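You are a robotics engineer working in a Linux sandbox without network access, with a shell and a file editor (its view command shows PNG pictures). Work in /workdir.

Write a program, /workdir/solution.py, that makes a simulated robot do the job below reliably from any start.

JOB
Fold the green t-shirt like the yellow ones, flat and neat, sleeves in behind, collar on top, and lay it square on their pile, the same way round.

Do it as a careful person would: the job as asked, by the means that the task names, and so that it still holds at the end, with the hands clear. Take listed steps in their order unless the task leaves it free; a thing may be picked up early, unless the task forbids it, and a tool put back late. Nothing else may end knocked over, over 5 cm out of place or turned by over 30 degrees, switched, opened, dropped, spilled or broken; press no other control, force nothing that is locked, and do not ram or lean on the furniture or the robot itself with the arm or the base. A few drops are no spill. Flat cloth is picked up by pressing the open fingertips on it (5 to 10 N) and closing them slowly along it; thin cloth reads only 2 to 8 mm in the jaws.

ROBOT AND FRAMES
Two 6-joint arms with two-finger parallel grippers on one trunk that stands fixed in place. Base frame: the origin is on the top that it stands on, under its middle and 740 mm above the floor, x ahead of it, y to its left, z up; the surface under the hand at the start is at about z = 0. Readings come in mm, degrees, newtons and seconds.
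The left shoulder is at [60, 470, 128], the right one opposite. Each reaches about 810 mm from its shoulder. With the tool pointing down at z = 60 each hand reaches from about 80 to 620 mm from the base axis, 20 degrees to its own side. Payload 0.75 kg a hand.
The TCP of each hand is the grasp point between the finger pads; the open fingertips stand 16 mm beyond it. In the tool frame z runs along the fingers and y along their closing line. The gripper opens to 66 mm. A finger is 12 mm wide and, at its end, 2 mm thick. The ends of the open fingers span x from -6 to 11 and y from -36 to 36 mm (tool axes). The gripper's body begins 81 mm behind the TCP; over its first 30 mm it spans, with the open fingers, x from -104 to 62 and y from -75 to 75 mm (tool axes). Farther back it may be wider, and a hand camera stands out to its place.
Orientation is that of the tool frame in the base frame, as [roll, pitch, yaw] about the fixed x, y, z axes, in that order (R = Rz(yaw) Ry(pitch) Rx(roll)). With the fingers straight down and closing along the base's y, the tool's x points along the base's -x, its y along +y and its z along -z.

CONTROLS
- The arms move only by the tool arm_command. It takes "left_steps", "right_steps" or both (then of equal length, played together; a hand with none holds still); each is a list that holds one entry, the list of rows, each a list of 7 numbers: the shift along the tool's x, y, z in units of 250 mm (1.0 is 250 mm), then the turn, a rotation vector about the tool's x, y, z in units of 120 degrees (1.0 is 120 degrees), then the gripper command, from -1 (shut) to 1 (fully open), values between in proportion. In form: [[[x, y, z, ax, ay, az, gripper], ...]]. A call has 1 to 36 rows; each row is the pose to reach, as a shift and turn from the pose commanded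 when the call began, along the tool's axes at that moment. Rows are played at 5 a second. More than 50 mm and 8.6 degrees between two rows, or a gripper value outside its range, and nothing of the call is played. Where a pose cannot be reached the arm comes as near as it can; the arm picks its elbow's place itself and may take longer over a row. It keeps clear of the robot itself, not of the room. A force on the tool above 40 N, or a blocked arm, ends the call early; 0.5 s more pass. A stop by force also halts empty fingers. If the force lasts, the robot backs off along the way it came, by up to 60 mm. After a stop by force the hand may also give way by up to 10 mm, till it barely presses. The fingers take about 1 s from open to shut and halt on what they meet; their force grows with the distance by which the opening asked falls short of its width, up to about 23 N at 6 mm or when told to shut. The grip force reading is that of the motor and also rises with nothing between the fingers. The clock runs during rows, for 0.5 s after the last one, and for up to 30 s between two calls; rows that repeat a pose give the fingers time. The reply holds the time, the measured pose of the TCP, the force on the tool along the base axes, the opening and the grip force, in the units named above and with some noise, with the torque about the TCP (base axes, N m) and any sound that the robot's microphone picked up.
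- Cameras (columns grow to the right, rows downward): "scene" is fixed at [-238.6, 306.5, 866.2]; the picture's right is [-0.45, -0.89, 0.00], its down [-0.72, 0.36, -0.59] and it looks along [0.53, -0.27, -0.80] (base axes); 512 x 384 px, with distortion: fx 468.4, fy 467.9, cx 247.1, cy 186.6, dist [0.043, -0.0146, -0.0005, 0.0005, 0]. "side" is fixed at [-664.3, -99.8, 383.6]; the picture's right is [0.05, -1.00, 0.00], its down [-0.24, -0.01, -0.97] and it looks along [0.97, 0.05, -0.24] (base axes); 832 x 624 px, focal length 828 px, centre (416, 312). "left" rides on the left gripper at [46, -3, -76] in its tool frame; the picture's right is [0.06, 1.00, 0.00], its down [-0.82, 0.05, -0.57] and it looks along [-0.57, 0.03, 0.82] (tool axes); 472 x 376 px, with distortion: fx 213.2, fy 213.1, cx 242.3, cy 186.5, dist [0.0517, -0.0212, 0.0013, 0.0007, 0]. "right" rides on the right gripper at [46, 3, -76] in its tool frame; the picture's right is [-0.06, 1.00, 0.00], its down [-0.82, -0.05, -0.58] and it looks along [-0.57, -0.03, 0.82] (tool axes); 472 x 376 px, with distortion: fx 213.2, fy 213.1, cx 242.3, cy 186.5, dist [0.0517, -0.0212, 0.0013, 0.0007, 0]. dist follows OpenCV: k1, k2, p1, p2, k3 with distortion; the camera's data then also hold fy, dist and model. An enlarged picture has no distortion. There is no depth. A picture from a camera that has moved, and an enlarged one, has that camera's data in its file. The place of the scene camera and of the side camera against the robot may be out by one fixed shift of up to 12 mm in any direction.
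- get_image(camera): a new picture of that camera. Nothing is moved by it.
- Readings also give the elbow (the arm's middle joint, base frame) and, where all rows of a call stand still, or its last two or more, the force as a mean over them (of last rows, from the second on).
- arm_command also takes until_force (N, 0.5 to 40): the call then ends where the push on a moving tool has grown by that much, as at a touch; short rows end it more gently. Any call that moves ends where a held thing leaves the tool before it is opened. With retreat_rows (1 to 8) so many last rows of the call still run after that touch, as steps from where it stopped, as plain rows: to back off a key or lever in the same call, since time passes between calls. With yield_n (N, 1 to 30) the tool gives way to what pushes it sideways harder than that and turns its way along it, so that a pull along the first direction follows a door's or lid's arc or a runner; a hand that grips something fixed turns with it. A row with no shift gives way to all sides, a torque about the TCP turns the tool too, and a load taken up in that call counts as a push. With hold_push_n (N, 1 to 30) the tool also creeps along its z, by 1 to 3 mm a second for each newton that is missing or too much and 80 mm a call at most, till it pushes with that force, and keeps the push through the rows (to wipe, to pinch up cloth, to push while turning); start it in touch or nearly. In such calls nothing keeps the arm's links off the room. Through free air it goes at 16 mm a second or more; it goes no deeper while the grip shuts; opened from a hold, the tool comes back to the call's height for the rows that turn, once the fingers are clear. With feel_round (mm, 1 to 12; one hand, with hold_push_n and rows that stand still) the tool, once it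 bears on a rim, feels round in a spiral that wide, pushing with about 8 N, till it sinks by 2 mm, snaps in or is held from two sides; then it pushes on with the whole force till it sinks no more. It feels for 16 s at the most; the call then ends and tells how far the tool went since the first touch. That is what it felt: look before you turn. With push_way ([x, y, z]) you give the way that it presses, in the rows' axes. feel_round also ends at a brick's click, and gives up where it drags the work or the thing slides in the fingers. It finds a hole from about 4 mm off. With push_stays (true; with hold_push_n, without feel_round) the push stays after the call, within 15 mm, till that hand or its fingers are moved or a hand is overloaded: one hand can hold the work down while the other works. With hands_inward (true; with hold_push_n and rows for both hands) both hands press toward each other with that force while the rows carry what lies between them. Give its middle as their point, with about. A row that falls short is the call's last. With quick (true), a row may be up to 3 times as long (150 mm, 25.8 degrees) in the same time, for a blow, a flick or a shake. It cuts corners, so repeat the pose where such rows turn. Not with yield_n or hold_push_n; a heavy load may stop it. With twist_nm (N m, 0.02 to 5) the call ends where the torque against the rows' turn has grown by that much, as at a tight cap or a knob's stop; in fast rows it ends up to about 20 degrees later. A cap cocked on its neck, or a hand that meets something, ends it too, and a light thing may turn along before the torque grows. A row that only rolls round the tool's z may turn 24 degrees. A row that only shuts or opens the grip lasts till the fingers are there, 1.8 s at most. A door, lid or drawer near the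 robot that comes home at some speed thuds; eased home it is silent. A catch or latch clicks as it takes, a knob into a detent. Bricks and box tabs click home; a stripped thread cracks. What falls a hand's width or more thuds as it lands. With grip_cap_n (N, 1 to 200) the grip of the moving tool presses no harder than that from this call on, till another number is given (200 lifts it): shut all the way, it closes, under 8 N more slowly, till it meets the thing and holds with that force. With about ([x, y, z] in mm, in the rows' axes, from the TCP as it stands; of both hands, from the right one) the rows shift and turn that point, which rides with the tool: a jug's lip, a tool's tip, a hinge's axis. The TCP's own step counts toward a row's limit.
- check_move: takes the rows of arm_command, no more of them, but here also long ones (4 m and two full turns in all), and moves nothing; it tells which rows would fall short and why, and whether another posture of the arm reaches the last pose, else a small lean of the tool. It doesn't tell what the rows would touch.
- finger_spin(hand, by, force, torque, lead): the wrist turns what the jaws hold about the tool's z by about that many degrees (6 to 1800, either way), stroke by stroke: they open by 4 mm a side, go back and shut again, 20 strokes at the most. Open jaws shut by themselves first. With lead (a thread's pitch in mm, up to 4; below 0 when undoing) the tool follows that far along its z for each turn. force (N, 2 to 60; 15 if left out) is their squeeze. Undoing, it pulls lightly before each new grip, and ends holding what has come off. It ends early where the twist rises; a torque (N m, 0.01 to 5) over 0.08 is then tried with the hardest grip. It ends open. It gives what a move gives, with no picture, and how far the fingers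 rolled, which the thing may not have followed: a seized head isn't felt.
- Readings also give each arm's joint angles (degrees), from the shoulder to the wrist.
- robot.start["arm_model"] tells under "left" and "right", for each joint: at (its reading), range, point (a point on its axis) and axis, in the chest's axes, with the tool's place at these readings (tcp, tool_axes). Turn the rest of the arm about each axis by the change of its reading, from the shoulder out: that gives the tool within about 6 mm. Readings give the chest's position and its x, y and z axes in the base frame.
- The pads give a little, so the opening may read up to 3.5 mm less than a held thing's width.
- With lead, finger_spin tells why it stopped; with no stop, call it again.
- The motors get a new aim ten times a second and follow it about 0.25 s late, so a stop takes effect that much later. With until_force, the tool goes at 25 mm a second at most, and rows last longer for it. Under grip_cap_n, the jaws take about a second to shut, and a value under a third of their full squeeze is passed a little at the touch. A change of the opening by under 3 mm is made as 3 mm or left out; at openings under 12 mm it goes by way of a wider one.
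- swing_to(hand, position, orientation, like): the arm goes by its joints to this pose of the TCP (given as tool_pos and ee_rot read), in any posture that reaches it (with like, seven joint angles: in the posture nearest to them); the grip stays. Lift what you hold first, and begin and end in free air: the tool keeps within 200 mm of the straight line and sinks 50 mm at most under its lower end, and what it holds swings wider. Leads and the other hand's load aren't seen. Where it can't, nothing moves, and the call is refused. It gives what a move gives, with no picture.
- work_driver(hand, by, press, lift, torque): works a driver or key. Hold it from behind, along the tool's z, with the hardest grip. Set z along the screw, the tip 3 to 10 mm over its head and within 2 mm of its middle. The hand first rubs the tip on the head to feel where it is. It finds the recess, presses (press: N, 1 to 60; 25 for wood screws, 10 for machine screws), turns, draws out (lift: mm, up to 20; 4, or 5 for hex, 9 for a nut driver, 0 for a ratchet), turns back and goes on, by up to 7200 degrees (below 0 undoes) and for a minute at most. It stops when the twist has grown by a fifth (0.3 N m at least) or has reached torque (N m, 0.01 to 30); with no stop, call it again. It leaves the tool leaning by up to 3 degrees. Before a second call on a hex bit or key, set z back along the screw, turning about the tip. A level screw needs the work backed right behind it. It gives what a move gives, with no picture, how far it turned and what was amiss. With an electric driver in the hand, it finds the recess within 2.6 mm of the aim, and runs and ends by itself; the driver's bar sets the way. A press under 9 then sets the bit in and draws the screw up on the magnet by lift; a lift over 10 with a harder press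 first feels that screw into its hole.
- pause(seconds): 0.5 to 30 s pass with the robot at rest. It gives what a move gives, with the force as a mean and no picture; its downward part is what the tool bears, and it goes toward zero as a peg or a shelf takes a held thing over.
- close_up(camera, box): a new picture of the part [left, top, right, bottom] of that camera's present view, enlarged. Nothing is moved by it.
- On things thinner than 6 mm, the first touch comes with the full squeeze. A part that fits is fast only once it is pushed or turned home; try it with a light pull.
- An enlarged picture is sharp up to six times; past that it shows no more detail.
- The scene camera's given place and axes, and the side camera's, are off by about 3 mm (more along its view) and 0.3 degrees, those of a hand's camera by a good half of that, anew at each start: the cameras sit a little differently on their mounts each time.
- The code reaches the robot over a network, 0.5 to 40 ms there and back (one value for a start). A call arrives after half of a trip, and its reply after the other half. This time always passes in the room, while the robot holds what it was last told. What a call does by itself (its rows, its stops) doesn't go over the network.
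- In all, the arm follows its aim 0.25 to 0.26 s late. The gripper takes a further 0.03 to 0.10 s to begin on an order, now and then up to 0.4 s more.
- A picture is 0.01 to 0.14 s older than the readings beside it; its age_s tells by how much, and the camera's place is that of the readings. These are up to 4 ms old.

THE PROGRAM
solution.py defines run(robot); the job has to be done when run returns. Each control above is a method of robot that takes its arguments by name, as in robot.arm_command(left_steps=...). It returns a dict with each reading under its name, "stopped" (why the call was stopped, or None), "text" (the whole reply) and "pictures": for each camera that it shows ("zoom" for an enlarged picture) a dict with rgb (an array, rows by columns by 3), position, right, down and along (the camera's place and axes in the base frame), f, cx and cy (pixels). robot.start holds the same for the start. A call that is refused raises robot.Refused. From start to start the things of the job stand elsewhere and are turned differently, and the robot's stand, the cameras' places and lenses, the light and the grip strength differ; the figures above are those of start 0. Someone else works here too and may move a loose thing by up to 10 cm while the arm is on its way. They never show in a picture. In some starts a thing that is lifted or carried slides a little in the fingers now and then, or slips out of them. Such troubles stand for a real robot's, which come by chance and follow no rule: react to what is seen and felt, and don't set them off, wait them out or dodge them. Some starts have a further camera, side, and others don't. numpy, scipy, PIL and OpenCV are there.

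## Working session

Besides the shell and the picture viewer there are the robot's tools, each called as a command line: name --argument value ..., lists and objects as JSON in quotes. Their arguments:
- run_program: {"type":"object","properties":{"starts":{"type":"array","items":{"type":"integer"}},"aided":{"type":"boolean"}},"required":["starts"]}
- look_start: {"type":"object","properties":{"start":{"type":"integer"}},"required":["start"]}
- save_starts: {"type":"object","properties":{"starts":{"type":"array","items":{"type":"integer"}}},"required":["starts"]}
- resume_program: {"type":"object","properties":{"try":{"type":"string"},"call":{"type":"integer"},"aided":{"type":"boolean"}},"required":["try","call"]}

Start 0 reads:
time: 0.0
left_tool_pos: [264.0, 325.1, 347.3]
left_ee_rot: [179.8, -0.3, 180.0]
left_ft_force: [-0.2, 0.4, -0.4]
left_ft_torque: [0.06, 0.03, 0.01]
left_gripper_width: 66.0
left_grip_force: 0.0
left_joint angles: [35.4, -16.0, 0.0, 83.6, 0.1, 112.8, 35.4]
left_elbow: [38.8, 485.2, 433.1]
right_tool_pos: [395.7, -469.6, 205.0]
right_ee_rot: [179.9, -0.6, 179.9]
right_ft_force: [-0.5, 0.1, -0.6]
right_ft_torque: [-0.05, 0.0, 0.0]
right_gripper_width: 66.0
right_grip_force: 0.1
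right_joint angles: [0.0, -3.9, 0.0, 99.0, 0.1, 85.5, 0.1]
right_elbow: [98.9, -470.1, 430.9]
chest position: [-0.1, -0.1, 128.0]
chest axes: [[1.0, 0.0, 0.0], [0.0, 1.0, 0.0], [0.0, 0.0, 1.0]]
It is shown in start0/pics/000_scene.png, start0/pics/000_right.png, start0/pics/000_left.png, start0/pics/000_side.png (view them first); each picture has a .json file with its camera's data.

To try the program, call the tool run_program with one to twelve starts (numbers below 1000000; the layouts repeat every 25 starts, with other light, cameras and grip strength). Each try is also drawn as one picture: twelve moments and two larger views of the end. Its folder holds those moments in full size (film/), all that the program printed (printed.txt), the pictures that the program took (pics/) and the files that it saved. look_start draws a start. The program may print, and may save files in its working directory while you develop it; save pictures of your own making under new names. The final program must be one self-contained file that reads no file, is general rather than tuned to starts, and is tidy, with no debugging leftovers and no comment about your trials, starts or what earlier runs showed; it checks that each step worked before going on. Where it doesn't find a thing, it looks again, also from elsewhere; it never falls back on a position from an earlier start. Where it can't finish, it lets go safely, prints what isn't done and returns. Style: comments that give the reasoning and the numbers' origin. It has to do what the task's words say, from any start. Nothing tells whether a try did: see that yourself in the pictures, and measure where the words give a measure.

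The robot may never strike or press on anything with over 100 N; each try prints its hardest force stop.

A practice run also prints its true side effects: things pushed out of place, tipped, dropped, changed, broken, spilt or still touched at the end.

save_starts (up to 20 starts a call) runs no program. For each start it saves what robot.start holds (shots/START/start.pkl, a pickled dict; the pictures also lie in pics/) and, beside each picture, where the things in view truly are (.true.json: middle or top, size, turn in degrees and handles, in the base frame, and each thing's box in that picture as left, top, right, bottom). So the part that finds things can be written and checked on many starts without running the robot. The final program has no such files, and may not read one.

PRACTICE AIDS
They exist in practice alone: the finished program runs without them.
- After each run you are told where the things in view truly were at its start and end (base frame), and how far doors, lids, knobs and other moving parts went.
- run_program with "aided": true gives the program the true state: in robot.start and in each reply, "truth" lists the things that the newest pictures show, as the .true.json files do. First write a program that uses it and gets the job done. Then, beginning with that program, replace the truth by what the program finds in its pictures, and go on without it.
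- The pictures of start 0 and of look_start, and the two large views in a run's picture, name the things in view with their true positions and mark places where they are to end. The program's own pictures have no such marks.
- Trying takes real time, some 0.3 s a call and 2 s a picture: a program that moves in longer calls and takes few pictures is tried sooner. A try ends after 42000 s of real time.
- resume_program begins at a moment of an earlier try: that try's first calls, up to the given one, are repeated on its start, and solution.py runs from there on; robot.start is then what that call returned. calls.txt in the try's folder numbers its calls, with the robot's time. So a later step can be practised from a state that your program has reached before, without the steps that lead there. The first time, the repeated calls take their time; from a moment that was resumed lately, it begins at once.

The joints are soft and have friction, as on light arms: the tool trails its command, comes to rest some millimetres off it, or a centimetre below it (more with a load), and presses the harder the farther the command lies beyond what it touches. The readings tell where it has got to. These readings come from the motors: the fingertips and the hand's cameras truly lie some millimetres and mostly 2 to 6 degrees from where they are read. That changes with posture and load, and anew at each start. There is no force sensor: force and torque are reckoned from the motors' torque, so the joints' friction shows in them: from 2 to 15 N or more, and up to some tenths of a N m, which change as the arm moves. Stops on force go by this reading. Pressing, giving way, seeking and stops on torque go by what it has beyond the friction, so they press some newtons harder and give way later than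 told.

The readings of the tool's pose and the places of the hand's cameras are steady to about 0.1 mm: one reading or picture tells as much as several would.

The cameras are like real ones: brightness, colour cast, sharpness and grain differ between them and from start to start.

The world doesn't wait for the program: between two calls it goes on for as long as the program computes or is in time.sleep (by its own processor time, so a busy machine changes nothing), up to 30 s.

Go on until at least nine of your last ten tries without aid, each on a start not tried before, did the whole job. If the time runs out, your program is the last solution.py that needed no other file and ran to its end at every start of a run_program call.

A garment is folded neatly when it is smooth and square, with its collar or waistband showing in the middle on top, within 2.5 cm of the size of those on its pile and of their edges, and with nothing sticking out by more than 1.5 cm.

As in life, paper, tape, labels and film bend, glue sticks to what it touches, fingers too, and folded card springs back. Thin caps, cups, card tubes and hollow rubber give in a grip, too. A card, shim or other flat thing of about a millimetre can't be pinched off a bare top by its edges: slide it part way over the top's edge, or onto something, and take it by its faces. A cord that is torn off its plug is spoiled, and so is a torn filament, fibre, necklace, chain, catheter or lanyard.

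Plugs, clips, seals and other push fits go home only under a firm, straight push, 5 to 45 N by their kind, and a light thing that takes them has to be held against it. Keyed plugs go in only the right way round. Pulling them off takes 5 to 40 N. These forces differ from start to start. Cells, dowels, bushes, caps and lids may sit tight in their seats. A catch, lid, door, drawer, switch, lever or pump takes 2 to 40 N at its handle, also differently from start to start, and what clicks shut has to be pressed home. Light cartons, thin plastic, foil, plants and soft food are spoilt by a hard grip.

```bash
cd /workdir; ls -laR . | head -60; cat start0/pics/*.json; nproc; free -g; python3 -c "import cv2, scipy, numpy; print(cv2.__version__, scipy.__version__, numpy.__version__)"
```

```text
.:
total 16
drwxr-xr-x  4 agent agent 4096 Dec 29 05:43 .
drwxr-xr-x 22 root  root  4096 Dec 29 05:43 ..
drwxr-xr-x  2 agent agent 4096 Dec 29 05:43 pics
drwxr-xr-x  3 agent agent 4096 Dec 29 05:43 start0

./pics:
total 8
drwxr-xr-x 2 agent agent 4096 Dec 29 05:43 .
drwxr-xr-x 4 agent agent 4096 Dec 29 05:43 ..

./start0:
total 12
drwxr-xr-x 3 agent agent 4096 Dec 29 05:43 .
drwxr-xr-x 4 agent agent 4096 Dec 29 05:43 ..
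drwxr-xr-x 2 agent agent 4096 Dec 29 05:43 pics

./start0/pics:
total 1368
drwxr-xr-x 2 agent agent   4096 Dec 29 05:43 .
drwxr-xr-x 3 agent agent   4096 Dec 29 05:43 ..
-rw-r--r-- 1 agent agent    273 Jan  1  1970 000_left.json
-rw-r--r-- 1 agent agent 225837 Jan  1  1970 000_left.png
-rw-r--r-- 1 agent agent    275 Jan  1  1970 000_right.json
-rw-r--r-- 1 agent agent 251905 Jan  1  1970 000_right.png
-rw-r--r-- 1 agent agent    275 Jan  1  1970 000_scene.json
-rw-r--r-- 1 agent agent 246813 Jan  1  1970 000_scene.png
-rw-r--r-- 1 agent agent    195 Jan  1  1970 000_side.json
-rw-r--r-- 1 agent agent 639267 Jan  1  1970 000_side.png
{"position": [217.7, 322.1, 423.3], "right": [-0.0605, 0.9982, 0.0033], "down": [0.8204, 0.0478, 0.5699], "along": [0.5687, 0.0372, -0.8217], "f": 213.2, "cx": 242.3, "cy": 186.5, "fy": 213.1, "dist": [0.0517, -0.0212, 0.0013, 0.0007, 0], "model": "radial", "age_s": 0.109}{"position": [350.5, -466.4, 281.8], "right": [0.0621, 0.9981, 0.0008], "down": [0.8224, -0.0516, 0.5664], "along": [0.5654, -0.0346, -0.8241], "f": 213.2, "cx": 242.3, "cy": 186.5, "fy": 213.1, "dist": [0.0517, -0.0212, 0.0013, 0.0007, 0], "model": "radial", "age_s": 0.101}{"position": [-238.6, 306.5, 866.2], "right": [-0.4486, -0.8938, 0.0], "down": [-0.7191, 0.3609, -0.5939], "along": [0.5308, -0.2664, -0.8046], "f": 468.4, "cx": 247.1, "cy": 186.6, "fy": 467.9, "dist": [0.043, -0.0146, -0.0005, 0.0005, 0], "model": "radial", "age_s": 0.109}{"position": [-664.3, -99.8, 383.6], "right": [0.0534, -0.9986, 0.0], "down": [-0.2377, -0.0127, -0.9713], "along": [0.9699, 0.0518, -0.238], "f": 827.9, "cx": 416.0, "cy": 312.0, "age_s": 0.118}2
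               total        used        free      shared  buff/cache   available
Mem:               3           0           3           0           0           3
Swap:              0           0           0
4.12.0 1.16.1 2.3.5
```

View /workdir/start0/pics/000_scene.png

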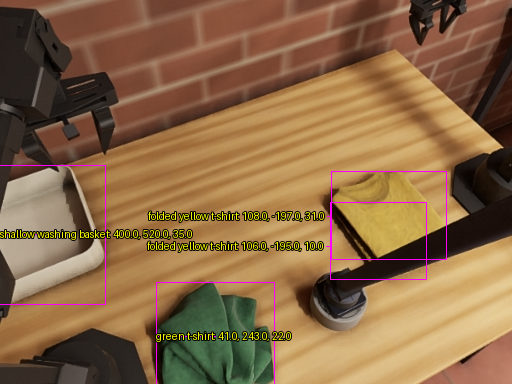

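View /workdir/start0/pics/000_right.png

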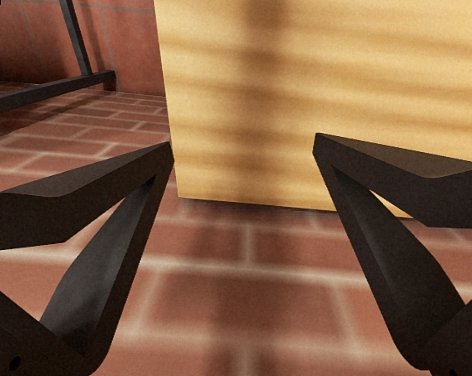

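View /workdir/start0/pics/000_left.png

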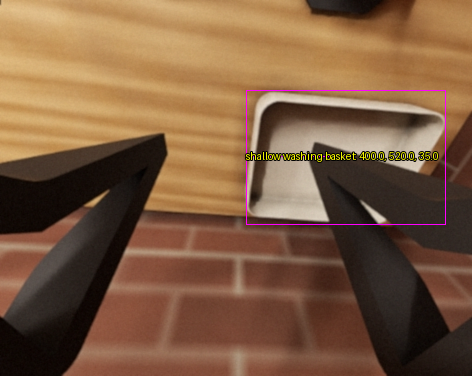

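View /workdir/start0/pics/000_side.png

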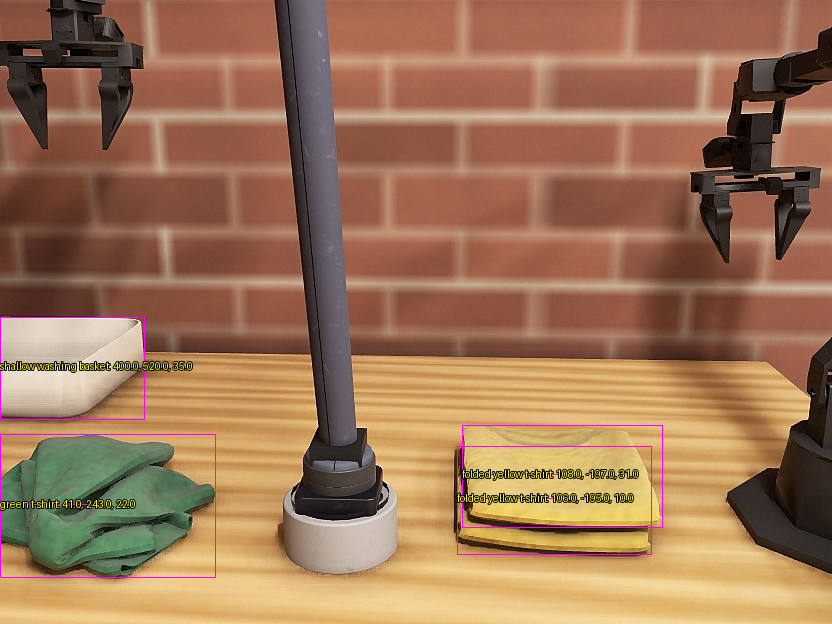

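save_starts --starts '[0,1,2,3,4,5,6,7,8,9,10,11,12,13,14,15,16,17,18,19]'

```text
shots/0: start.pkl, pics/000_scene.true.json, pics/000_right.true.json, pics/000_left.true.json, pics/000_side.true.json
shots/1: start.pkl, pics/000_scene.true.json, pics/000_right.true.json, pics/000_left.true.json, pics/000_side.true.json
shots/2: start.pkl, pics/000_scene.true.json, pics/000_right.true.json, pics/000_left.true.json, pics/000_side.true.json
shots/3: start.pkl, pics/000_scene.true.json, pics/000_right.true.json, pics/000_left.true.json, pics/000_side.true.json
shots/4: start.pkl, pics/000_scene.true.json, pics/000_right.true.json, pics/000_left.true.json, pics/000_side.true.json
shots/5: start.pkl, pics/000_scene.true.json, pics/000_right.true.json, pics/000_left.true.json, pics/000_side.true.json
shots/6: start.pkl, pics/000_scene.true.json, pics/000_right.true.json, pics/000_left.true.json, pics/000_side.true.json
shots/7: start.pkl, pics/000_scene.true.json, pics/000_right.true.json, pics/000_left.true.json, pics/000_side.true.json
shots/8: start.pkl, pics/000_scene.true.json, pics/000_right.true.json, pics/000_left.true.json, pics/000_side.true.json
shots/9: start.pkl, pics/000_scene.true.json, pics/000_right.true.json, pics/000_left.true.json, pics/000_side.true.json
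shots/10: start.pkl, pics/000_scene.true.json, pics/000_right.true.json, pics/000_left.true.json, pics/000_side.true.json
shots/11: start.pkl, pics/000_scene.true.json, pics/000_right.true.json, pics/000_left.true.json, pics/000_side.true.json
shots/12: start.pkl, pics/000_scene.true.json, pics/000_right.true.json, pics/000_left.true.json, pics/000_side.true.json
shots/13: start.pkl, pics/000_scene.true.json, pics/000_right.true.json, pics/000_left.true.json, pics/000_side.true.json
shots/14: start.pkl, pics/000_scene.true.json, pics/000_right.true.json, pics/000_left.true.json, pics/000_side.true.json
shots/15: start.pkl, pics/000_scene.true.json, pics/000_right.true.json, pics/000_left.true.json, pics/000_side.true.json
shots/16: start.pkl, pics/000_scene.true.json, pics/000_right.true.json, pics/000_left.true.json, pics/000_side.true.json
shots/17: start.pkl, pics/000_scene.true.json, pics/000_right.true.json, pics/000_left.true.json, pics/000_side.true.json
shots/18: start.pkl, pics/000_scene.true.json, pics/000_right.true.json, pics/000_left.true.json, pics/000_side.true.json
shots/19: start.pkl, pics/000_scene.true.json, pics/000_right.true.json, pics/000_left.true.json, pics/000_side.true.json
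```

look_start --start 1

```text
time: 0.0
left_tool_pos: [271.5, 371.5, 298.4]
left_ee_rot: [179.8, -0.4, 180.0]
left_ft_force: [-0.7, 0.1, -0.9]
left_ft_torque: [-0.02, -0.01, -0.05]
left_gripper_width: 66.0
left_grip_force: 0.1
left_joint angles: [25.0, -22.0, 0.0, 98.6, 0.1, 103.9, 24.9]
left_elbow: [7.9, 493.9, 429.1]
right_tool_pos: [396.9, -469.8, 292.9]
right_ee_rot: [-179.9, -0.7, 180.0]
right_ft_force: [-0.3, -0.1, -0.2]
right_ft_torque: [-0.01, 0.0, 0.0]
right_gripper_width: 66.0
right_grip_force: 0.1
right_joint angles: [0.1, -2.6, 0.0, 80.7, -0.1, 102.7, 0.1]
right_elbow: [105.9, -470.1, 430.0]
chest position: [0.0, -0.1, 127.8]
chest axes: [[1.0, 0.0, 0.0], [0.0, 1.0, 0.0], [0.0, 0.0, 1.0]]
pictures: runs/002_start1/pics/000_scene.png, runs/002_start1/pics/000_right.png, runs/002_start1/pics/000_left.png, runs/002_start1/pics/000_side.png
```

save_starts --starts '[20,21,22,23,24,25,26,27,28,29,30,31]'

```text
shots/20: start.pkl, pics/000_scene.true.json, pics/000_right.true.json, pics/000_left.true.json, pics/000_side.true.json
shots/21: start.pkl, pics/000_scene.true.json, pics/000_right.true.json, pics/000_left.true.json, pics/000_side.true.json
shots/22: start.pkl, pics/000_scene.true.json, pics/000_right.true.json, pics/000_left.true.json, pics/000_side.true.json
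shots/23: start.pkl, pics/000_scene.true.json, pics/000_right.true.json, pics/000_left.true.json, pics/000_side.true.json
shots/24: start.pkl, pics/000_scene.true.json, pics/000_right.true.json, pics/000_left.true.json, pics/000_side.true.json
shots/25: start.pkl, pics/000_scene.true.json, pics/000_right.true.json, pics/000_left.true.json, pics/000_side.true.json
shots/26: start.pkl, pics/000_scene.true.json, pics/000_right.true.json, pics/000_left.true.json, pics/000_side.true.json
shots/27: start.pkl, pics/000_scene.true.json, pics/000_right.true.json, pics/000_left.true.json, pics/000_side.true.json
shots/28: start.pkl, pics/000_scene.true.json, pics/000_right.true.json, pics/000_left.true.json, pics/000_side.true.json
shots/29: start.pkl, pics/000_scene.true.json, pics/000_right.true.json, pics/000_left.true.json, pics/000_side.true.json
shots/30: start.pkl, pics/000_scene.true.json, pics/000_right.true.json, pics/000_left.true.json, pics/000_side.true.json
shots/31: start.pkl, pics/000_scene.true.json, pics/000_right.true.json, pics/000_left.true.json, pics/000_side.true.json
```

```bash
cd /workdir; ls shots/0 shots/0/pics; cat shots/0/pics/000_scene.true.json; echo; python3 -c "
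import pickle
s=pickle.load(open('shots/0/start.pkl','rb'))
for k,v in s.items():
    if k=='pictures':
        for c,p in v.items(): print(c,{a:(b if a!='rgb' else b.shape) for a,b in p.items()})
    else: print(k,':',v)
"
```

```text
shots/0:
pics
start.pkl

shots/0/pics:
000_left.json
000_left.png
000_left.true.json
000_right.json
000_right.png
000_right.true.json
000_scene.json
000_scene.png
000_scene.true.json
000_side.json
000_side.png
000_side.true.json
{"time_s": 0.0, "things": [{"name": "green t-shirt", "centre": [41.0, 243.0, 22.0], "corners": [[73.0, 136.0, 15.0], [135.0, 260.0, 17.0], [-5.0, 344.0, 11.0], [-67.0, 172.0, 5.0]], "top_z": 65.0, "own_corners": [[71.0, 196.0, 3.0], [35.0, 246.0, 2.0], [98.0, 284.0, 1.0], [-67.0, 184.0, 2.0]], "lies_open": 0.22, "neck": [0.0, 284.0, 2.0], "box": [156, 282, 274, 386]}, {"name": "shallow washing basket", "centre": [400.0, 520.0, 35.0], "size": [310.0, 240.0, 70.0], "yaw": -90.0, "tilt": 0, "foot_top_z": [0.0, 70.0], "box": [-21, 165, 105, 304]}, {"name": "folded yellow t-shirt", "centre": [108.0, -197.0, 31.0], "size": [189.0, 229.0, 21.0], "yaw": -91.0, "tilt": 0, "foot_top_z": [21.0, 42.0], "box": [331, 171, 446, 259]}, {"name": "folded yellow t-shirt", "centre": [106.0, -195.0, 10.0], "size": [189.0, 229.0, 21.0], "yaw": -94.0, "tilt": 0, "foot_top_z": [-2.0, 22.0], "box": [330, 202, 426, 279]}]}
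stopped : None
text : time: 0.0
left_tool_pos: [264.0, 325.1, 347.3]
left_ee_rot: [179.8, -0.3, 180.0]
left_ft_force: [-0.2, 0.4, -0.4]
left_ft_torque: [0.06, 0.03, 0.01]
left_gripper_width: 66.0
left_grip_force: 0.0
left_joint angles: [35.4, -16.0, 0.0, 83.6, 0.1, 112.8, 35.4]
left_elbow: [38.8, 485.2, 433.1]
right_tool_pos: [395.7, -469.6, 205.0]
right_ee_rot: [179.9, -0.6, 179.9]
right_ft_force: [-0.5, 0.1, -0.6]
right_ft_torque: [-0.05, 0.0, 0.0]
right_gripper_width: 66.0
right_grip_force: 0.1
right_joint angles: [0.0, -3.9, 0.0, 99.0, 0.1, 85.5, 0.1]
right_elbow: [98.9, -470.1, 430.9]
chest position: [-0.1, -0.1, 128.0]
chest axes: [[1.0, 0.0, 0.0], [0.0, 1.0, 0.0], [0.0, 0.0, 1.0]]
time : 0.0
left_tool_pos : [264.0, 325.1, 347.3]
left_ee_rot : [179.8, -0.3, 180.0]
left_ft_force : [-0.2, 0.4, -0.4]
left_ft_torque : [0.06, 0.03, 0.01]
left_gripper_width : 66.0
left_grip_force : 0.0
left_joint angles : [35.4, -16.0, 0.0, 83.6, 0.1, 112.8, 35.4]
left_elbow : [38.8, 485.2, 433.1]
right_tool_pos : [395.7, -469.6, 205.0]
right_ee_rot : [179.9, -0.6, 179.9]
right_ft_force : [-0.5, 0.1, -0.6]
right_ft_torque : [-0.05, 0.0, 0.0]
right_gripper_width : 66.0
right_grip_force : 0.1
right_joint angles : [0.0, -3.9, 0.0, 99.0, 0.1, 85.5, 0.1]
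right_elbow : [98.9, -470.1, 430.9]
chest position : [-0.1, -0.1, 128.0]
chest axes : [[1.0, 0.0, 0.0], [0.0, 1.0, 0.0], [0.0, 0.0, 1.0]]
scene {'position': array([-238.6,  306.5,  866.2]), 'right': array([-0.4486, -0.8938,  0.    ]), 'down': array([-0.7191,  0.3609, -0.5939]), 'along': array([ 0.5308, -0.2664, -0.8046]), 'f': 468.4, 'cx': 247.1, 'cy': 186.6, 'fy': 467.9, 'dist': array([ 0.043 , -0.0146, -0.0005,  0.0005,  0.    ]), 'model': 'radial', 'age_s': 0.109, 'rgb': (384, 512, 3)}
right {'position': array([ 350.5, -466.4,  281.8]), 'right': array([6.210e-02, 9.981e-01, 8.000e-04]), 'down': array([ 0.8224, -0.0516,  0.5664]), 'along': array([ 0.5654, -0.0346, -0.8241]), 'f': 213.2, 'cx': 242.3, 'cy': 186.5, 'fy': 213.1, 'dist': array([ 0.0517, -0.0212,  0.0013,  0.0007,  0.    ]), 'model': 'radial', 'age_s': 0.101, 'rgb': (376, 472, 3)}
left {'position': array([217.7, 322.1, 423.3]), 'right': array([-0.0605,  0.9982,  0.0033]), 'down': array([0.8204, 0.0478, 0.5699]), 'along': array([ 0.5687,  0.0372, -0.8217]), 'f': 213.2, 'cx': 242.3, 'cy': 186.5, 'fy': 213.1, 'dist': array([ 0.0517, -0.0212,  0.0013,  0.0007,  0.    ]), 'model': 'radial', 'age_s': 0.109, 'rgb': (376, 472, 3)}
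side {'position': array([-664.3,  -99.8,  383.6]), 'right': array([ 0.0534, -0.9986,  0.    ]), 'down': array([-0.2377, -0.0127, -0.9713]), 'along': array([ 0.9699,  0.0518, -0.238 ]), 'f': 827.9, 'cx': 416.0, 'cy': 312.0, 'age_s': 0.118, 'rgb': (624, 832, 3)}
arm_model : {'left': {'at': [35.38, -16.04, 0.0, 83.64, 0.07, 112.81, 35.39], 'range': [[-175.0, 175.0], [-104.0, 70.0], [0.0, 0.0], [2.0, 178.0], [-175.0, 175.0], [-105.0, 126.0], [-175.0, 175.0]], 'point': [[60.0, 470.0, -48.0], [60.0, 470.0, 0.0], [60.0, 470.0, 0.0], [39.1, 484.9, 304.8], [189.8, 377.8, 381.0], [265.2, 324.3, 419.2], [264.5, 324.6, 314.4]], 'axis': [[0.0, 0.0, -1.0], [0.579, 0.8153, 0.0], [0.0, 0.0, 0.0], [0.579, 0.8153, 0.0], [-0.7538, 0.5353, -0.3812], [0.5793, 0.8151, -0.0011], [0.0064, -0.0032, 1.0]], 'slides': [False, False, False, False, False, False, False], 'tcp': [264.0, 324.9, 219.4], 'tool_axes': [[-1.0, -0.0005, 0.0056], [-0.0005, 1.0, 0.0032], [-0.0056, 0.0032, -1.0]]}, 'right': {'at': [0.03, -3.92, 0.0, 99.04, 0.1, 85.49, 0.12], 'range': [[-175.0, 175.0], [-104.0, 70.0], [0.0, 0.0], [2.0, 178.0], [-175.0, 175.0], [-105.0, 126.0], [-175.0, 175.0]], 'point': [[60.0, -470.0, -48.0], [60.0, -470.0, 0.0], [60.0, -470.0, 0.0], [98.9, -470.0, 303.4], [298.1, -469.9, 285.6], [397.7, -469.8, 276.7], [396.6, -469.7, 171.9]], 'axis': [[0.0, 0.0, 1.0], [-0.0005, 1.0, 0.0], [0.0, 0.0, 0.0], [-0.0005, 1.0, 0.0], [0.996, 0.0005, -0.0891], [-0.0003, 1.0, 0.0017], [-0.0106, 0.0017, -0.9999]], 'slides': [False, False, False, False, False, False, False], 'tcp': [395.7, -469.5, 76.9], 'tool_axes': [[-0.9999, 0.0025, 0.0098], [0.0025, 1.0, 0.0016], [-0.0098, 0.0017, -1.0]]}}
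```

```bash
cd /workdir; mkdir -p tools view; cat > tools/montage.py <<'E'
import cv2, numpy as np, sys
def montage(ims, cols, size=None, labels=None):
    if size is None: size=(ims[0].shape[1], ims[0].shape[0])
    out=[]
    for i,im in enumerate(ims):
        im=cv2.resize(im,size,interpolation=cv2.INTER_AREA if im.shape[1]>size[0] else cv2.INTER_CUBIC).copy()
        if im.ndim==2: im=cv2.cvtColor(im,cv2.COLOR_GRAY2BGR)
        if labels: cv2.putText(im,str(labels[i]),(4,16),0,0.5,(255,255,255),2);cv2.putText(im,str(labels[i]),(4,16),0,0.5,(0,0,255),1)
        out.append(im)
    while len(out)%cols: out.append(np.zeros_like(out[0]))
    return np.vstack([np.hstack(out[i:i+cols]) for i in range(0,len(out),cols)])
if __name__=='__main__':
    o,cols,w=sys.argv[1],int(sys.argv[2]),int(sys.argv[3])
    fs=sys.argv[4:]
    ims=[cv2.imread(f) for f in fs]
    h=int(w*ims[0].shape[0]/ims[0].shape[1])
    cv2.imwrite(o,montage(ims,cols,(w,h),[f[-28:] for f in fs]))
E
python3 - <<'E'
import pickle,json,cv2,sys,numpy as np
sys.path.insert(0,'tools')
from montage import montage
ims=[]
for i in range(32):
    s=pickle.load(open(f'shots/{i}/start.pkl','rb'))
    ims.append(s['pictures']['scene']['rgb'][...,::-1])
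    th={}
    for c in s['pictures']:
        for t in json.load(open(f'shots/{i}/pics/000_{c}.true.json'))['things']:
            th[(t['name'],tuple(t['centre']))]=t
    p=s['pictures']['scene']
    print(i,list(s['pictures']),p['position'],p['along'],p['f'],p['rgb'].shape,s['left_tool_pos'],s['right_tool_pos'], s['arm_model']['left']['point'][1], s['chest position'])
    for k,t in th.items(): print('    ',k,t.get('size'),t.get('yaw'),t.get('lies_open'),t.get('top_z'))
cv2.imwrite('view/a.png',montage(ims[:12],4,(480,360),list(range(12))))
cv2.imwrite('view/b.png',montage(ims[12:28],4,(480,360),list(range(12,28))))
E
```

```text
0 ['scene', 'right', 'left', 'side'] [-238.6  306.5  866.2] [ 0.5308 -0.2664 -0.8046] 468.4 (384, 512, 3) [264.0, 325.1, 347.3] [395.7, -469.6, 205.0] [60.0, 470.0, 0.0] [-0.1, -0.1, 128.0]
     ('green t-shirt', (41.0, 243.0, 22.0)) None None 0.22 65.0
     ('shallow washing basket', (400.0, 520.0, 35.0)) [310.0, 240.0, 70.0] -90.0 None None
     ('folded yellow t-shirt', (108.0, -197.0, 31.0)) [189.0, 229.0, 21.0] -91.0 None None
     ('folded yellow t-shirt', (106.0, -195.0, 10.0)) [189.0, 229.0, 21.0] -94.0 None None
1 ['scene', 'right', 'left', 'side'] [-363.8  456.9  730.3] [ 0.7067 -0.4219 -0.568 ] 523.4 (384, 512, 3) [271.5, 371.5, 298.4] [396.9, -469.8, 292.9] [60.0, 470.0, 0.0] [0.0, -0.1, 127.8]
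     ('green t-shirt', (191.0, 145.0, 22.0)) None None 0.22 65.0
     ('shallow washing basket', (500.0, 470.0, 35.0)) [310.0, 240.0, 70.0] -90.0 None None
     ('folded yellow t-shirt', (128.0, -239.0, 31.0)) [189.0, 229.0, 21.0] -63.0 None None
2 ['scene', 'right', 'left', 'side'] [-143.6 -423.1 1055.6] [ 0.2957  0.5186 -0.8022] 523.4 (384, 512, 3) [306.9, 285.2, 278.8] [289.0, -22.4, 225.6] [60.0, 470.0, 0.0] [-0.0, -0.0, 128.1]
     ('green t-shirt', (202.0, 30.0, 22.0)) None None 0.22 65.0
     ('folded yellow t-shirt', (184.0, -238.0, 31.0)) [189.0, 229.0, 21.0] -99.0 None None
     ('folded yellow t-shirt', (182.0, -240.0, 10.0)) [189.0, 229.0, 21.0] -102.0 None None
     ('shallow washing basket', (500.0, 370.0, 35.0)) [310.0, 240.0, 70.0] -90.0 None None
3 ['scene', 'right', 'left', 'side'] [243.9 565.4 918.6] [-0.0668 -0.6207 -0.7812] 523.4 (384, 512, 3) [360.1, 428.6, 307.3] [395.7, -470.1, 204.7] [60.0, 470.0, 0.0] [0.1, -0.0, 128.0]
     ('green t-shirt', (2.0, 219.0, 22.0)) None None 0.22 65.0
     ('shallow washing basket', (400.0, 520.0, 35.0)) [310.0, 240.0, 70.0] -90.0 None None
     ('folded yellow t-shirt', (60.0, -239.0, 31.0)) [189.0, 229.0, 21.0] -103.0 None None
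4 ['scene', 'right', 'left', 'side'] [-468.3  434.1  692.9] [ 0.7507 -0.3752 -0.5438] 523.4 (384, 512, 3) [341.5, 393.9, 276.8] [395.7, -469.4, 205.2] [60.0, 470.0, 0.0] [0.0, -0.0, 128.0]
     ('green t-shirt', (171.0, 125.0, 22.0)) None None 0.22 65.0
     ('shallow washing basket', (450.0, 420.0, 35.0)) [310.0, 240.0, 70.0] -90.0 None None
5 ['scene', 'right', 'left', 'side'] [ 227.3 -660.9  875.4] [-0.0556  0.6192 -0.7833] 347.2 (384, 512, 3) [293.8, 351.7, 346.4] [396.1, -469.5, 205.3] [60.0, 470.0, 0.0] [0.0, 0.1, 128.0]
     ('green t-shirt', (165.0, 165.0, 22.0)) None None 0.22 65.0
     ('shallow washing basket', (450.0, 420.0, 35.0)) [310.0, 240.0, 70.0] -90.0 None None
     ('folded yellow t-shirt', (78.0, -233.0, 31.0)) [189.0, 229.0, 21.0] -68.0 None None
     ('folded yellow t-shirt', (75.0, -231.0, 10.0)) [189.0, 229.0, 21.0] -70.0 None None
6 ['scene', 'right', 'left', 'side'] [-356.9  449.7  668.6] [ 0.6928 -0.4239 -0.5834] 523.4 (384, 512, 3) [323.0, 342.6, 252.4] [395.5, -470.1, 204.2] [60.0, 470.0, 0.0] [0.0, 0.0, 127.9]
     ('green t-shirt', (141.0, 182.0, 22.0)) None None 0.22 65.0
     ('shallow washing basket', (500.0, 470.0, 35.0)) [310.0, 240.0, 70.0] -90.0 None None
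     ('folded yellow t-shirt', (111.0, -215.0, 31.0)) [189.0, 229.0, 21.0] -67.0 None None
     ('folded yellow t-shirt', (108.0, -213.0, 10.0)) [189.0, 229.0, 21.0] -70.0 None None
7 ['scene', 'right', 'left', 'side'] [-211.   397.1  917.8] [ 0.5286 -0.3145 -0.7885] 523.4 (384, 512, 3) [341.2, 425.8, 250.1] [395.8, -469.5, 204.9] [60.0, 470.0, 0.0] [-0.2, 0.1, 127.9]
     ('green t-shirt', (94.0, 193.0, 22.0)) None None 0.22 65.0
     ('shallow washing basket', (450.0, 520.0, 35.0)) [310.0, 240.0, 70.0] -90.0 None None
     ('folded yellow t-shirt', (105.0, -251.0, 31.0)) [189.0, 229.0, 21.0] -107.0 None None
     ('folded yellow t-shirt', (103.0, -247.0, 10.0)) [189.0, 229.0, 21.0] -110.0 None None
8 ['scene', 'right', 'left', 'side'] [ 179.2 -681.1  844.5] [ 0.0611  0.6653 -0.7441] 376.4 (384, 512, 3) [323.6, 355.4, 332.4] [395.8, -470.0, 204.3] [60.0, 470.0, 0.0] [-0.0, -0.1, 128.0]
     ('green t-shirt', (147.0, 140.0, 22.0)) None None 0.22 65.0
     ('shallow washing basket', (500.0, 470.0, 35.0)) [310.0, 240.0, 70.0] -90.0 None None
     ('folded yellow t-shirt', (144.0, -177.0, 31.0)) [189.0, 229.0, 21.0] -99.0 None None
     ('folded yellow t-shirt', (143.0, -179.0, 10.0)) [189.0, 229.0, 21.0] -102.0 None None
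9 ['scene', 'right', 'left', 'side'] [-545.2 -143.6  745. ] [ 0.8262  0.1082 -0.5528] 478.3 (384, 512, 3) [329.0, 404.7, 347.0] [395.8, -469.7, 204.9] [60.0, 470.0, 0.0] [-0.2, -0.1, 128.0]
     ('green t-shirt', (164.0, 206.0, 22.0)) None None 0.22 65.0
     ('shallow washing basket', (450.0, 520.0, 35.0)) [310.0, 240.0, 70.0] -90.0 None None
     ('folded yellow t-shirt', (166.0, -239.0, 31.0)) [189.0, 229.0, 21.0] -94.0 None None
     ('folded yellow t-shirt', (164.0, -239.0, 10.0)) [189.0, 229.0, 21.0] -97.0 None None
10 ['scene', 'right', 'left', 'side'] [-362.6  402.1  657.4] [ 0.717  -0.3328 -0.6126] 522.8 (384, 512, 3) [345.9, 380.5, 327.6] [289.6, 1.5, 225.6] [60.0, 470.0, 0.0] [0.0, -0.0, 128.2]
     ('green t-shirt', (134.0, 182.0, 22.0)) None None 0.21 65.0
     ('folded yellow t-shirt', (197.0, -137.0, 31.0)) [189.0, 229.0, 21.0] -81.0 None None
     ('folded yellow t-shirt', (197.0, -128.0, 10.0)) [189.0, 229.0, 21.0] -84.0 None None
     ('shallow washing basket', (500.0, 470.0, 35.0)) [310.0, 240.0, 70.0] -90.0 None None
11 ['scene', 'right', 'left', 'side'] [ 260.9 -709.8  816.7] [-0.0762  0.6765 -0.7325] 361.9 (384, 512, 3) [254.0, 333.1, 352.1] [396.1, -469.7, 204.0] [60.0, 470.0, 0.0] [-0.0, -0.0, 127.9]
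     ('green t-shirt', (219.0, 147.0, 22.0)) None None 0.22 65.0
     ('folded yellow t-shirt', (153.0, -191.0, 31.0)) [189.0, 229.0, 21.0] -72.0 None None
     ('folded yellow t-shirt', (152.0, -184.0, 10.0)) [189.0, 229.0, 21.0] -75.0 None None
     ('shallow washing basket', (500.0, 420.0, 35.0)) [310.0, 240.0, 70.0] -90.0 None None
12 ['scene', 'right', 'left', 'side'] [ 140.6 -834.6 1193.3] [ 0.0698  0.6231 -0.779 ] 497.0 (384, 512, 3) [366.4, 455.6, 311.4] [396.1, -470.6, 204.9] [60.0, 470.0, 0.0] [-0.1, -0.1, 128.1]
     ('green t-shirt', (195.0, 180.0, 22.0)) None None 0.22 65.0
     ('shallow washing basket', (500.0, 470.0, 35.0)) [310.0, 240.0, 70.0] -90.0 None None
     ('folded yellow t-shirt', (179.0, -202.0, 31.0)) [189.0, 229.0, 21.0] -105.0 None None
     ('folded yellow t-shirt', (177.0, -199.0, 10.0)) [189.0, 229.0, 21.0] -108.0 None None
13 ['scene', 'right', 'left', 'side'] [  12.3 -351.1  722.2] [ 0.2212  0.6916 -0.6875] 523.4 (384, 512, 3) [316.8, 310.6, 320.9] [351.5, -44.1, 225.5] [60.0, 470.0, 0.0] [0.1, 0.1, 128.0]
     ('green t-shirt', (221.0, 47.0, 22.0)) None None 0.22 65.0
     ('folded yellow t-shirt', (196.0, -228.0, 31.0)) [189.0, 229.0, 21.0] -75.0 None None
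     ('folded yellow t-shirt', (195.0, -219.0, 10.0)) [189.0, 229.0, 21.0] -77.0 None None
     ('shallow washing basket', (500.0, 370.0, 35.0)) [310.0, 240.0, 70.0] -90.0 None None
14 ['scene', 'right', 'left', 'side'] [-389.   838.5 1007.3] [ 0.5231 -0.5667 -0.6365] 523.4 (384, 512, 3) [318.7, 481.8, 277.4] [395.6, -469.6, 204.2] [60.0, 470.0, 0.0] [0.1, -0.2, 128.0]
     ('green t-shirt', (124.0, 218.0, 22.0)) None None 0.22 65.0
     ('shallow washing basket', (500.0, 470.0, 35.0)) [310.0, 240.0, 70.0] -90.0 None None
     ('folded yellow t-shirt', (205.0, -200.0, 31.0)) [189.0, 229.0, 21.0] -90.0 None None
     ('folded yellow t-shirt', (204.0, -198.0, 10.0)) [189.0, 229.0, 21.0] -93.0 None None
15 ['scene', 'right', 'left', 'side'] [-434.8  -48.3  855.8] [ 0.7033  0.0315 -0.7102] 463.4 (384, 512, 3) [307.2, 394.5, 316.7] [396.2, -470.7, 204.8] [60.0, 470.0, 0.0] [-0.1, -0.0, 128.1]
     ('green t-shirt', (143.0, 202.0, 22.0)) None None 0.21 65.0
     ('shallow washing basket', (500.0, 470.0, 35.0)) [310.0, 240.0, 70.0] -90.0 None None
     ('folded yellow t-shirt', (101.0, -222.0, 31.0)) [189.0, 229.0, 21.0] -91.0 None None
     ('folded yellow t-shirt', (99.0, -220.0, 10.0)) [189.0, 229.0, 21.0] -94.0 None None
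16 ['scene', 'right', 'left', 'side'] [-173.1  512.3  725.2] [ 0.4653 -0.6029 -0.6481] 523.4 (384, 512, 3) [306.3, 285.1, 321.3] [290.1, -10.1, 225.3] [60.0, 470.0, 0.0] [0.0, 0.0, 128.1]
     ('green t-shirt', (200.0, 2.0, 22.0)) None None 0.22 65.0
     ('folded yellow t-shirt', (134.0, -237.0, 31.0)) [189.0, 229.0, 21.0] -109.0 None None
     ('folded yellow t-shirt', (132.0, -231.0, 10.0)) [189.0, 229.0, 21.0] -111.0 None None
     ('shallow washing basket', (500.0, 370.0, 35.0)) [310.0, 240.0, 70.0] -90.0 None None
17 ['scene', 'right', 'left', 'side'] [-201.9  422.3  856.9] [ 0.5367 -0.3913 -0.7475] 523.4 (384, 512, 3) [285.0, 362.9, 342.0] [395.6, -470.2, 204.5] [60.0, 470.0, 0.0] [-0.1, 0.1, 128.1]
     ('green t-shirt', (164.0, 207.0, 22.0)) None None 0.22 65.0
     ('shallow washing basket', (450.0, 520.0, 35.0)) [310.0, 240.0, 70.0] -90.0 None None
     ('folded yellow t-shirt', (94.0, -188.0, 31.0)) [189.0, 229.0, 21.0] -73.0 None None
18 ['scene', 'right', 'left', 'side'] [-546.   226.9  739.5] [ 0.7982 -0.1592 -0.581 ] 484.0 (384, 512, 3) [380.8, 455.8, 288.5] [396.0, -470.3, 204.2] [60.0, 470.0, 0.0] [-0.2, 0.1, 128.0]
     ('green t-shirt', (205.0, 216.0, 22.0)) None None 0.22 65.0
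     ('shallow washing basket', (500.0, 470.0, 35.0)) [310.0, 240.0, 70.0] -90.0 None None
     ('folded yellow t-shirt', (206.0, -258.0, 31.0)) [189.0, 229.0, 21.0] -96.0 None None
     ('folded yellow t-shirt', (204.0, -260.0, 10.0)) [189.0, 229.0, 21.0] -99.0 None None
19 ['scene', 'right', 'left', 'side'] [513.6 408.5 918.6] [-0.2687 -0.4853 -0.8321] 523.4 (384, 512, 3) [348.9, 378.6, 252.6] [396.2, -470.4, 205.3] [60.0, 470.0, 0.0] [-0.1, -0.1, 128.0]
     ('green t-shirt', (215.0, 237.0, 22.0)) None None 0.22 65.0
     ('shallow washing basket', (500.0, 520.0, 35.0)) [310.0, 240.0, 70.0] -90.0 None None
     ('folded yellow t-shirt', (217.0, -245.0, 31.0)) [189.0, 229.0, 21.0] -87.0 None None
     ('folded yellow t-shirt', (217.0, -241.0, 10.0)) [189.0, 229.0, 21.0] -90.0 None None
20 ['scene', 'right', 'left', 'side'] [-418.   436.9  756.8] [ 0.7055 -0.3815 -0.5972] 523.4 (384, 512, 3) [289.5, 405.2, 309.4] [395.9, -470.3, 204.5] [60.0, 470.0, 0.0] [-0.0, 0.1, 128.1]
     ('green t-shirt', (178.0, 128.0, 22.0)) None None 0.22 65.0
     ('shallow washing basket', (450.0, 420.0, 35.0)) [310.0, 240.0, 70.0] -90.0 None None
     ('folded yellow t-shirt', (150.0, -204.0, 31.0)) [189.0, 229.0, 21.0] -62.0 None None
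     ('folded yellow t-shirt', (146.0, -205.0, 10.0)) [189.0, 229.0, 21.0] -64.0 None None
21 ['scene', 'right', 'left', 'side'] [-902.1   25.5  911.5] [ 0.8188 -0.0024 -0.5741] 523.4 (384, 512, 3) [314.7, 483.8, 248.7] [395.7, -469.8, 204.3] [60.0, 470.0, 0.0] [-0.2, -0.0, 128.1]
     ('green t-shirt', (83.0, 192.0, 22.0)) None None 0.22 65.0
     ('shallow washing basket', (450.0, 470.0, 35.0)) [310.0, 240.0, 70.0] -90.0 None None
     ('folded yellow t-shirt', (116.0, -195.0, 31.0)) [189.0, 229.0, 21.0] -88.0 None None
     ('folded yellow t-shirt', (114.0, -191.0, 10.0)) [189.0, 229.0, 21.0] -91.0 None None
22 ['scene', 'right', 'left', 'side'] [-441.8  712.6 1011.9] [ 0.5803 -0.501  -0.6421] 523.4 (384, 512, 3) [351.1, 406.8, 250.1] [396.0, -469.8, 205.1] [60.0, 470.0, 0.0] [-0.1, 0.2, 128.1]
     ('green t-shirt', (197.0, 183.0, 22.0)) None None 0.22 65.0
     ('shallow washing basket', (500.0, 470.0, 35.0)) [310.0, 240.0, 70.0] -90.0 None None
     ('folded yellow t-shirt', (204.0, -217.0, 31.0)) [189.0, 229.0, 21.0] -66.0 None None
     ('folded yellow t-shirt', (201.0, -216.0, 10.0)) [189.0, 229.0, 21.0] -68.0 None None
23 ['scene', 'right', 'left', 'side'] [-575.6   91.6  785.8] [ 0.7898 -0.0618 -0.6102] 490.4 (384, 512, 3) [343.9, 428.2, 338.4] [396.3, -470.0, 204.2] [60.0, 470.0, 0.0] [0.1, -0.0, 128.0]
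     ('green t-shirt', (124.0, 139.0, 22.0)) None None 0.22 65.0
     ('shallow washing basket', (400.0, 420.0, 35.0)) [310.0, 240.0, 70.0] -90.0 None None
     ('folded yellow t-shirt', (106.0, -224.0, 31.0)) [189.0, 229.0, 21.0] -107.0 None None
     ('folded yellow t-shirt', (105.0, -219.0, 10.0)) [189.0, 229.0, 21.0] -110.0 None None
24 ['scene', 'right', 'left', 'side'] [ 446.2 -641.7  842.9] [-0.2828  0.7549 -0.5918] 523.4 (384, 512, 3) [337.7, 421.9, 297.4] [396.0, -470.1, 204.5] [60.0, 470.0, 0.0] [0.0, -0.1, 128.1]
     ('green t-shirt', (212.0, 155.0, 22.0)) None None 0.22 65.0
     ('shallow washing basket', (500.0, 470.0, 35.0)) [310.0, 240.0, 70.0] -90.0 None None
     ('folded yellow t-shirt', (230.0, -156.0, 31.0)) [189.0, 229.0, 21.0] -67.0 None None
     ('folded yellow t-shirt', (227.0, -154.0, 10.0)) [189.0, 229.0, 21.0] -69.0 None None
25 ['scene', 'right', 'left', 'side'] [-1012.6   -43.1  1359.1] [ 0.6995  0.016  -0.7145] 523.4 (384, 512, 3) [318.2, 428.4, 251.2] [395.6, -469.5, 204.9] [60.0, 470.0, 0.0] [-0.1, 0.0, 128.0]
     ('green t-shirt', (41.0, 243.0, 22.0)) None None 0.22 65.0
     ('shallow washing basket', (400.0, 520.0, 35.0)) [310.0, 240.0, 70.0] -90.0 None None
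     ('folded yellow t-shirt', (108.0, -197.0, 31.0)) [189.0, 229.0, 21.0] -91.0 None None
     ('folded yellow t-shirt', (106.0, -195.0, 10.0)) [189.0, 229.0, 21.0] -94.0 None None
26 ['scene', 'right', 'left', 'side'] [-40.4 594.8 918.3] [ 0.3603 -0.5778 -0.7324] 487.7 (384, 512, 3) [340.4, 475.6, 277.8] [396.6, -469.8, 271.8] [60.0, 470.0, 0.0] [0.1, -0.1, 128.1]
     ('green t-shirt', (191.0, 145.0, 22.0)) None None 0.22 65.0
     ('shallow washing basket', (500.0, 470.0, 35.0)) [310.0, 240.0, 70.0] -90.0 None None
     ('folded yellow t-shirt', (128.0, -239.0, 31.0)) [189.0, 229.0, 21.0] -63.0 None None
     ('folded yellow t-shirt', (125.0, -240.0, 10.0)) [189.0, 229.0, 21.0] -65.0 None None
27 ['scene', 'right', 'left', 'side'] [-219.6  507.1  613.8] [ 0.5175 -0.6652 -0.5382] 523.4 (384, 512, 3) [277.8, 221.2, 311.2] [347.7, -68.3, 225.9] [60.0, 470.0, 0.0] [-0.1, -0.0, 127.9]
     ('green t-shirt', (202.0, 30.0, 22.0)) None None 0.22 65.0
     ('folded yellow t-shirt', (184.0, -238.0, 31.0)) [189.0, 229.0, 21.0] -99.0 None None
     ('folded yellow t-shirt', (182.0, -240.0, 10.0)) [189.0, 229.0, 21.0] -102.0 None None
     ('shallow washing basket', (500.0, 370.0, 35.0)) [310.0, 240.0, 70.0] -90.0 None None
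28 ['scene', 'right', 'left', 'side'] [-540.9 -241.8  735.6] [ 0.7853  0.1804 -0.5923] 478.1 (384, 512, 3) [374.0, 462.6, 260.8] [395.5, -470.2, 204.9] [60.0, 470.0, 0.0] [0.3, -0.1, 128.0]
     ('green t-shirt', (2.0, 219.0, 22.0)) None None 0.22 65.0
     ('shallow washing basket', (400.0, 520.0, 35.0)) [310.0, 240.0, 70.0] -90.0 None None
     ('folded yellow t-shirt', (60.0, -239.0, 31.0)) [189.0, 229.0, 21.0] -103.0 None None
29 ['scene', 'right', 'left', 'side'] [-450.8   24.3  895.7] [ 0.6661 -0.0194 -0.7456] 475.2 (384, 512, 3) [311.2, 394.3, 335.5] [395.8, -469.4, 205.2] [60.0, 470.0, 0.0] [0.1, -0.2, 127.9]
     ('green t-shirt', (171.0, 125.0, 22.0)) None None 0.22 65.0
     ('shallow washing basket', (450.0, 420.0, 35.0)) [310.0, 240.0, 70.0] -90.0 None None
30 ['scene', 'right', 'left', 'side'] [-542.8   90.8  815.5] [ 0.7595 -0.0635 -0.6474] 489.0 (384, 512, 3) [324.7, 437.2, 257.9] [396.2, -469.7, 205.4] [60.0, 470.0, 0.0] [-0.1, -0.2, 127.9]
     ('green t-shirt', (165.0, 165.0, 22.0)) None None 0.22 65.0
     ('shallow washing basket', (450.0, 420.0, 35.0)) [310.0, 240.0, 70.0] -90.0 None None
     ('folded yellow t-shirt', (78.0, -233.0, 31.0)) [189.0, 229.0, 21.0] -68.0 None None
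     ('folded yellow t-shirt', (75.0, -231.0, 10.0)) [189.0, 229.0, 21.0] -70.0 None None
31 ['scene', 'right', 'left', 'side'] [-235.4  259.8  909.7] [ 0.5508 -0.2427 -0.7986] 523.4 (384, 512, 3) [316.4, 349.1, 255.2] [395.7, -470.2, 204.2] [60.0, 470.0, 0.0] [0.0, 0.1, 127.9]
     ('green t-shirt', (141.0, 182.0, 22.0)) None None 0.22 65.0
     ('shallow washing basket', (500.0, 470.0, 35.0)) [310.0, 240.0, 70.0] -90.0 None None
     ('folded yellow t-shirt', (111.0, -215.0, 31.0)) [189.0, 229.0, 21.0] -67.0 None None
     ('folded yellow t-shirt', (108.0, -213.0, 10.0)) [189.0, 229.0, 21.0] -70.0 None None
```

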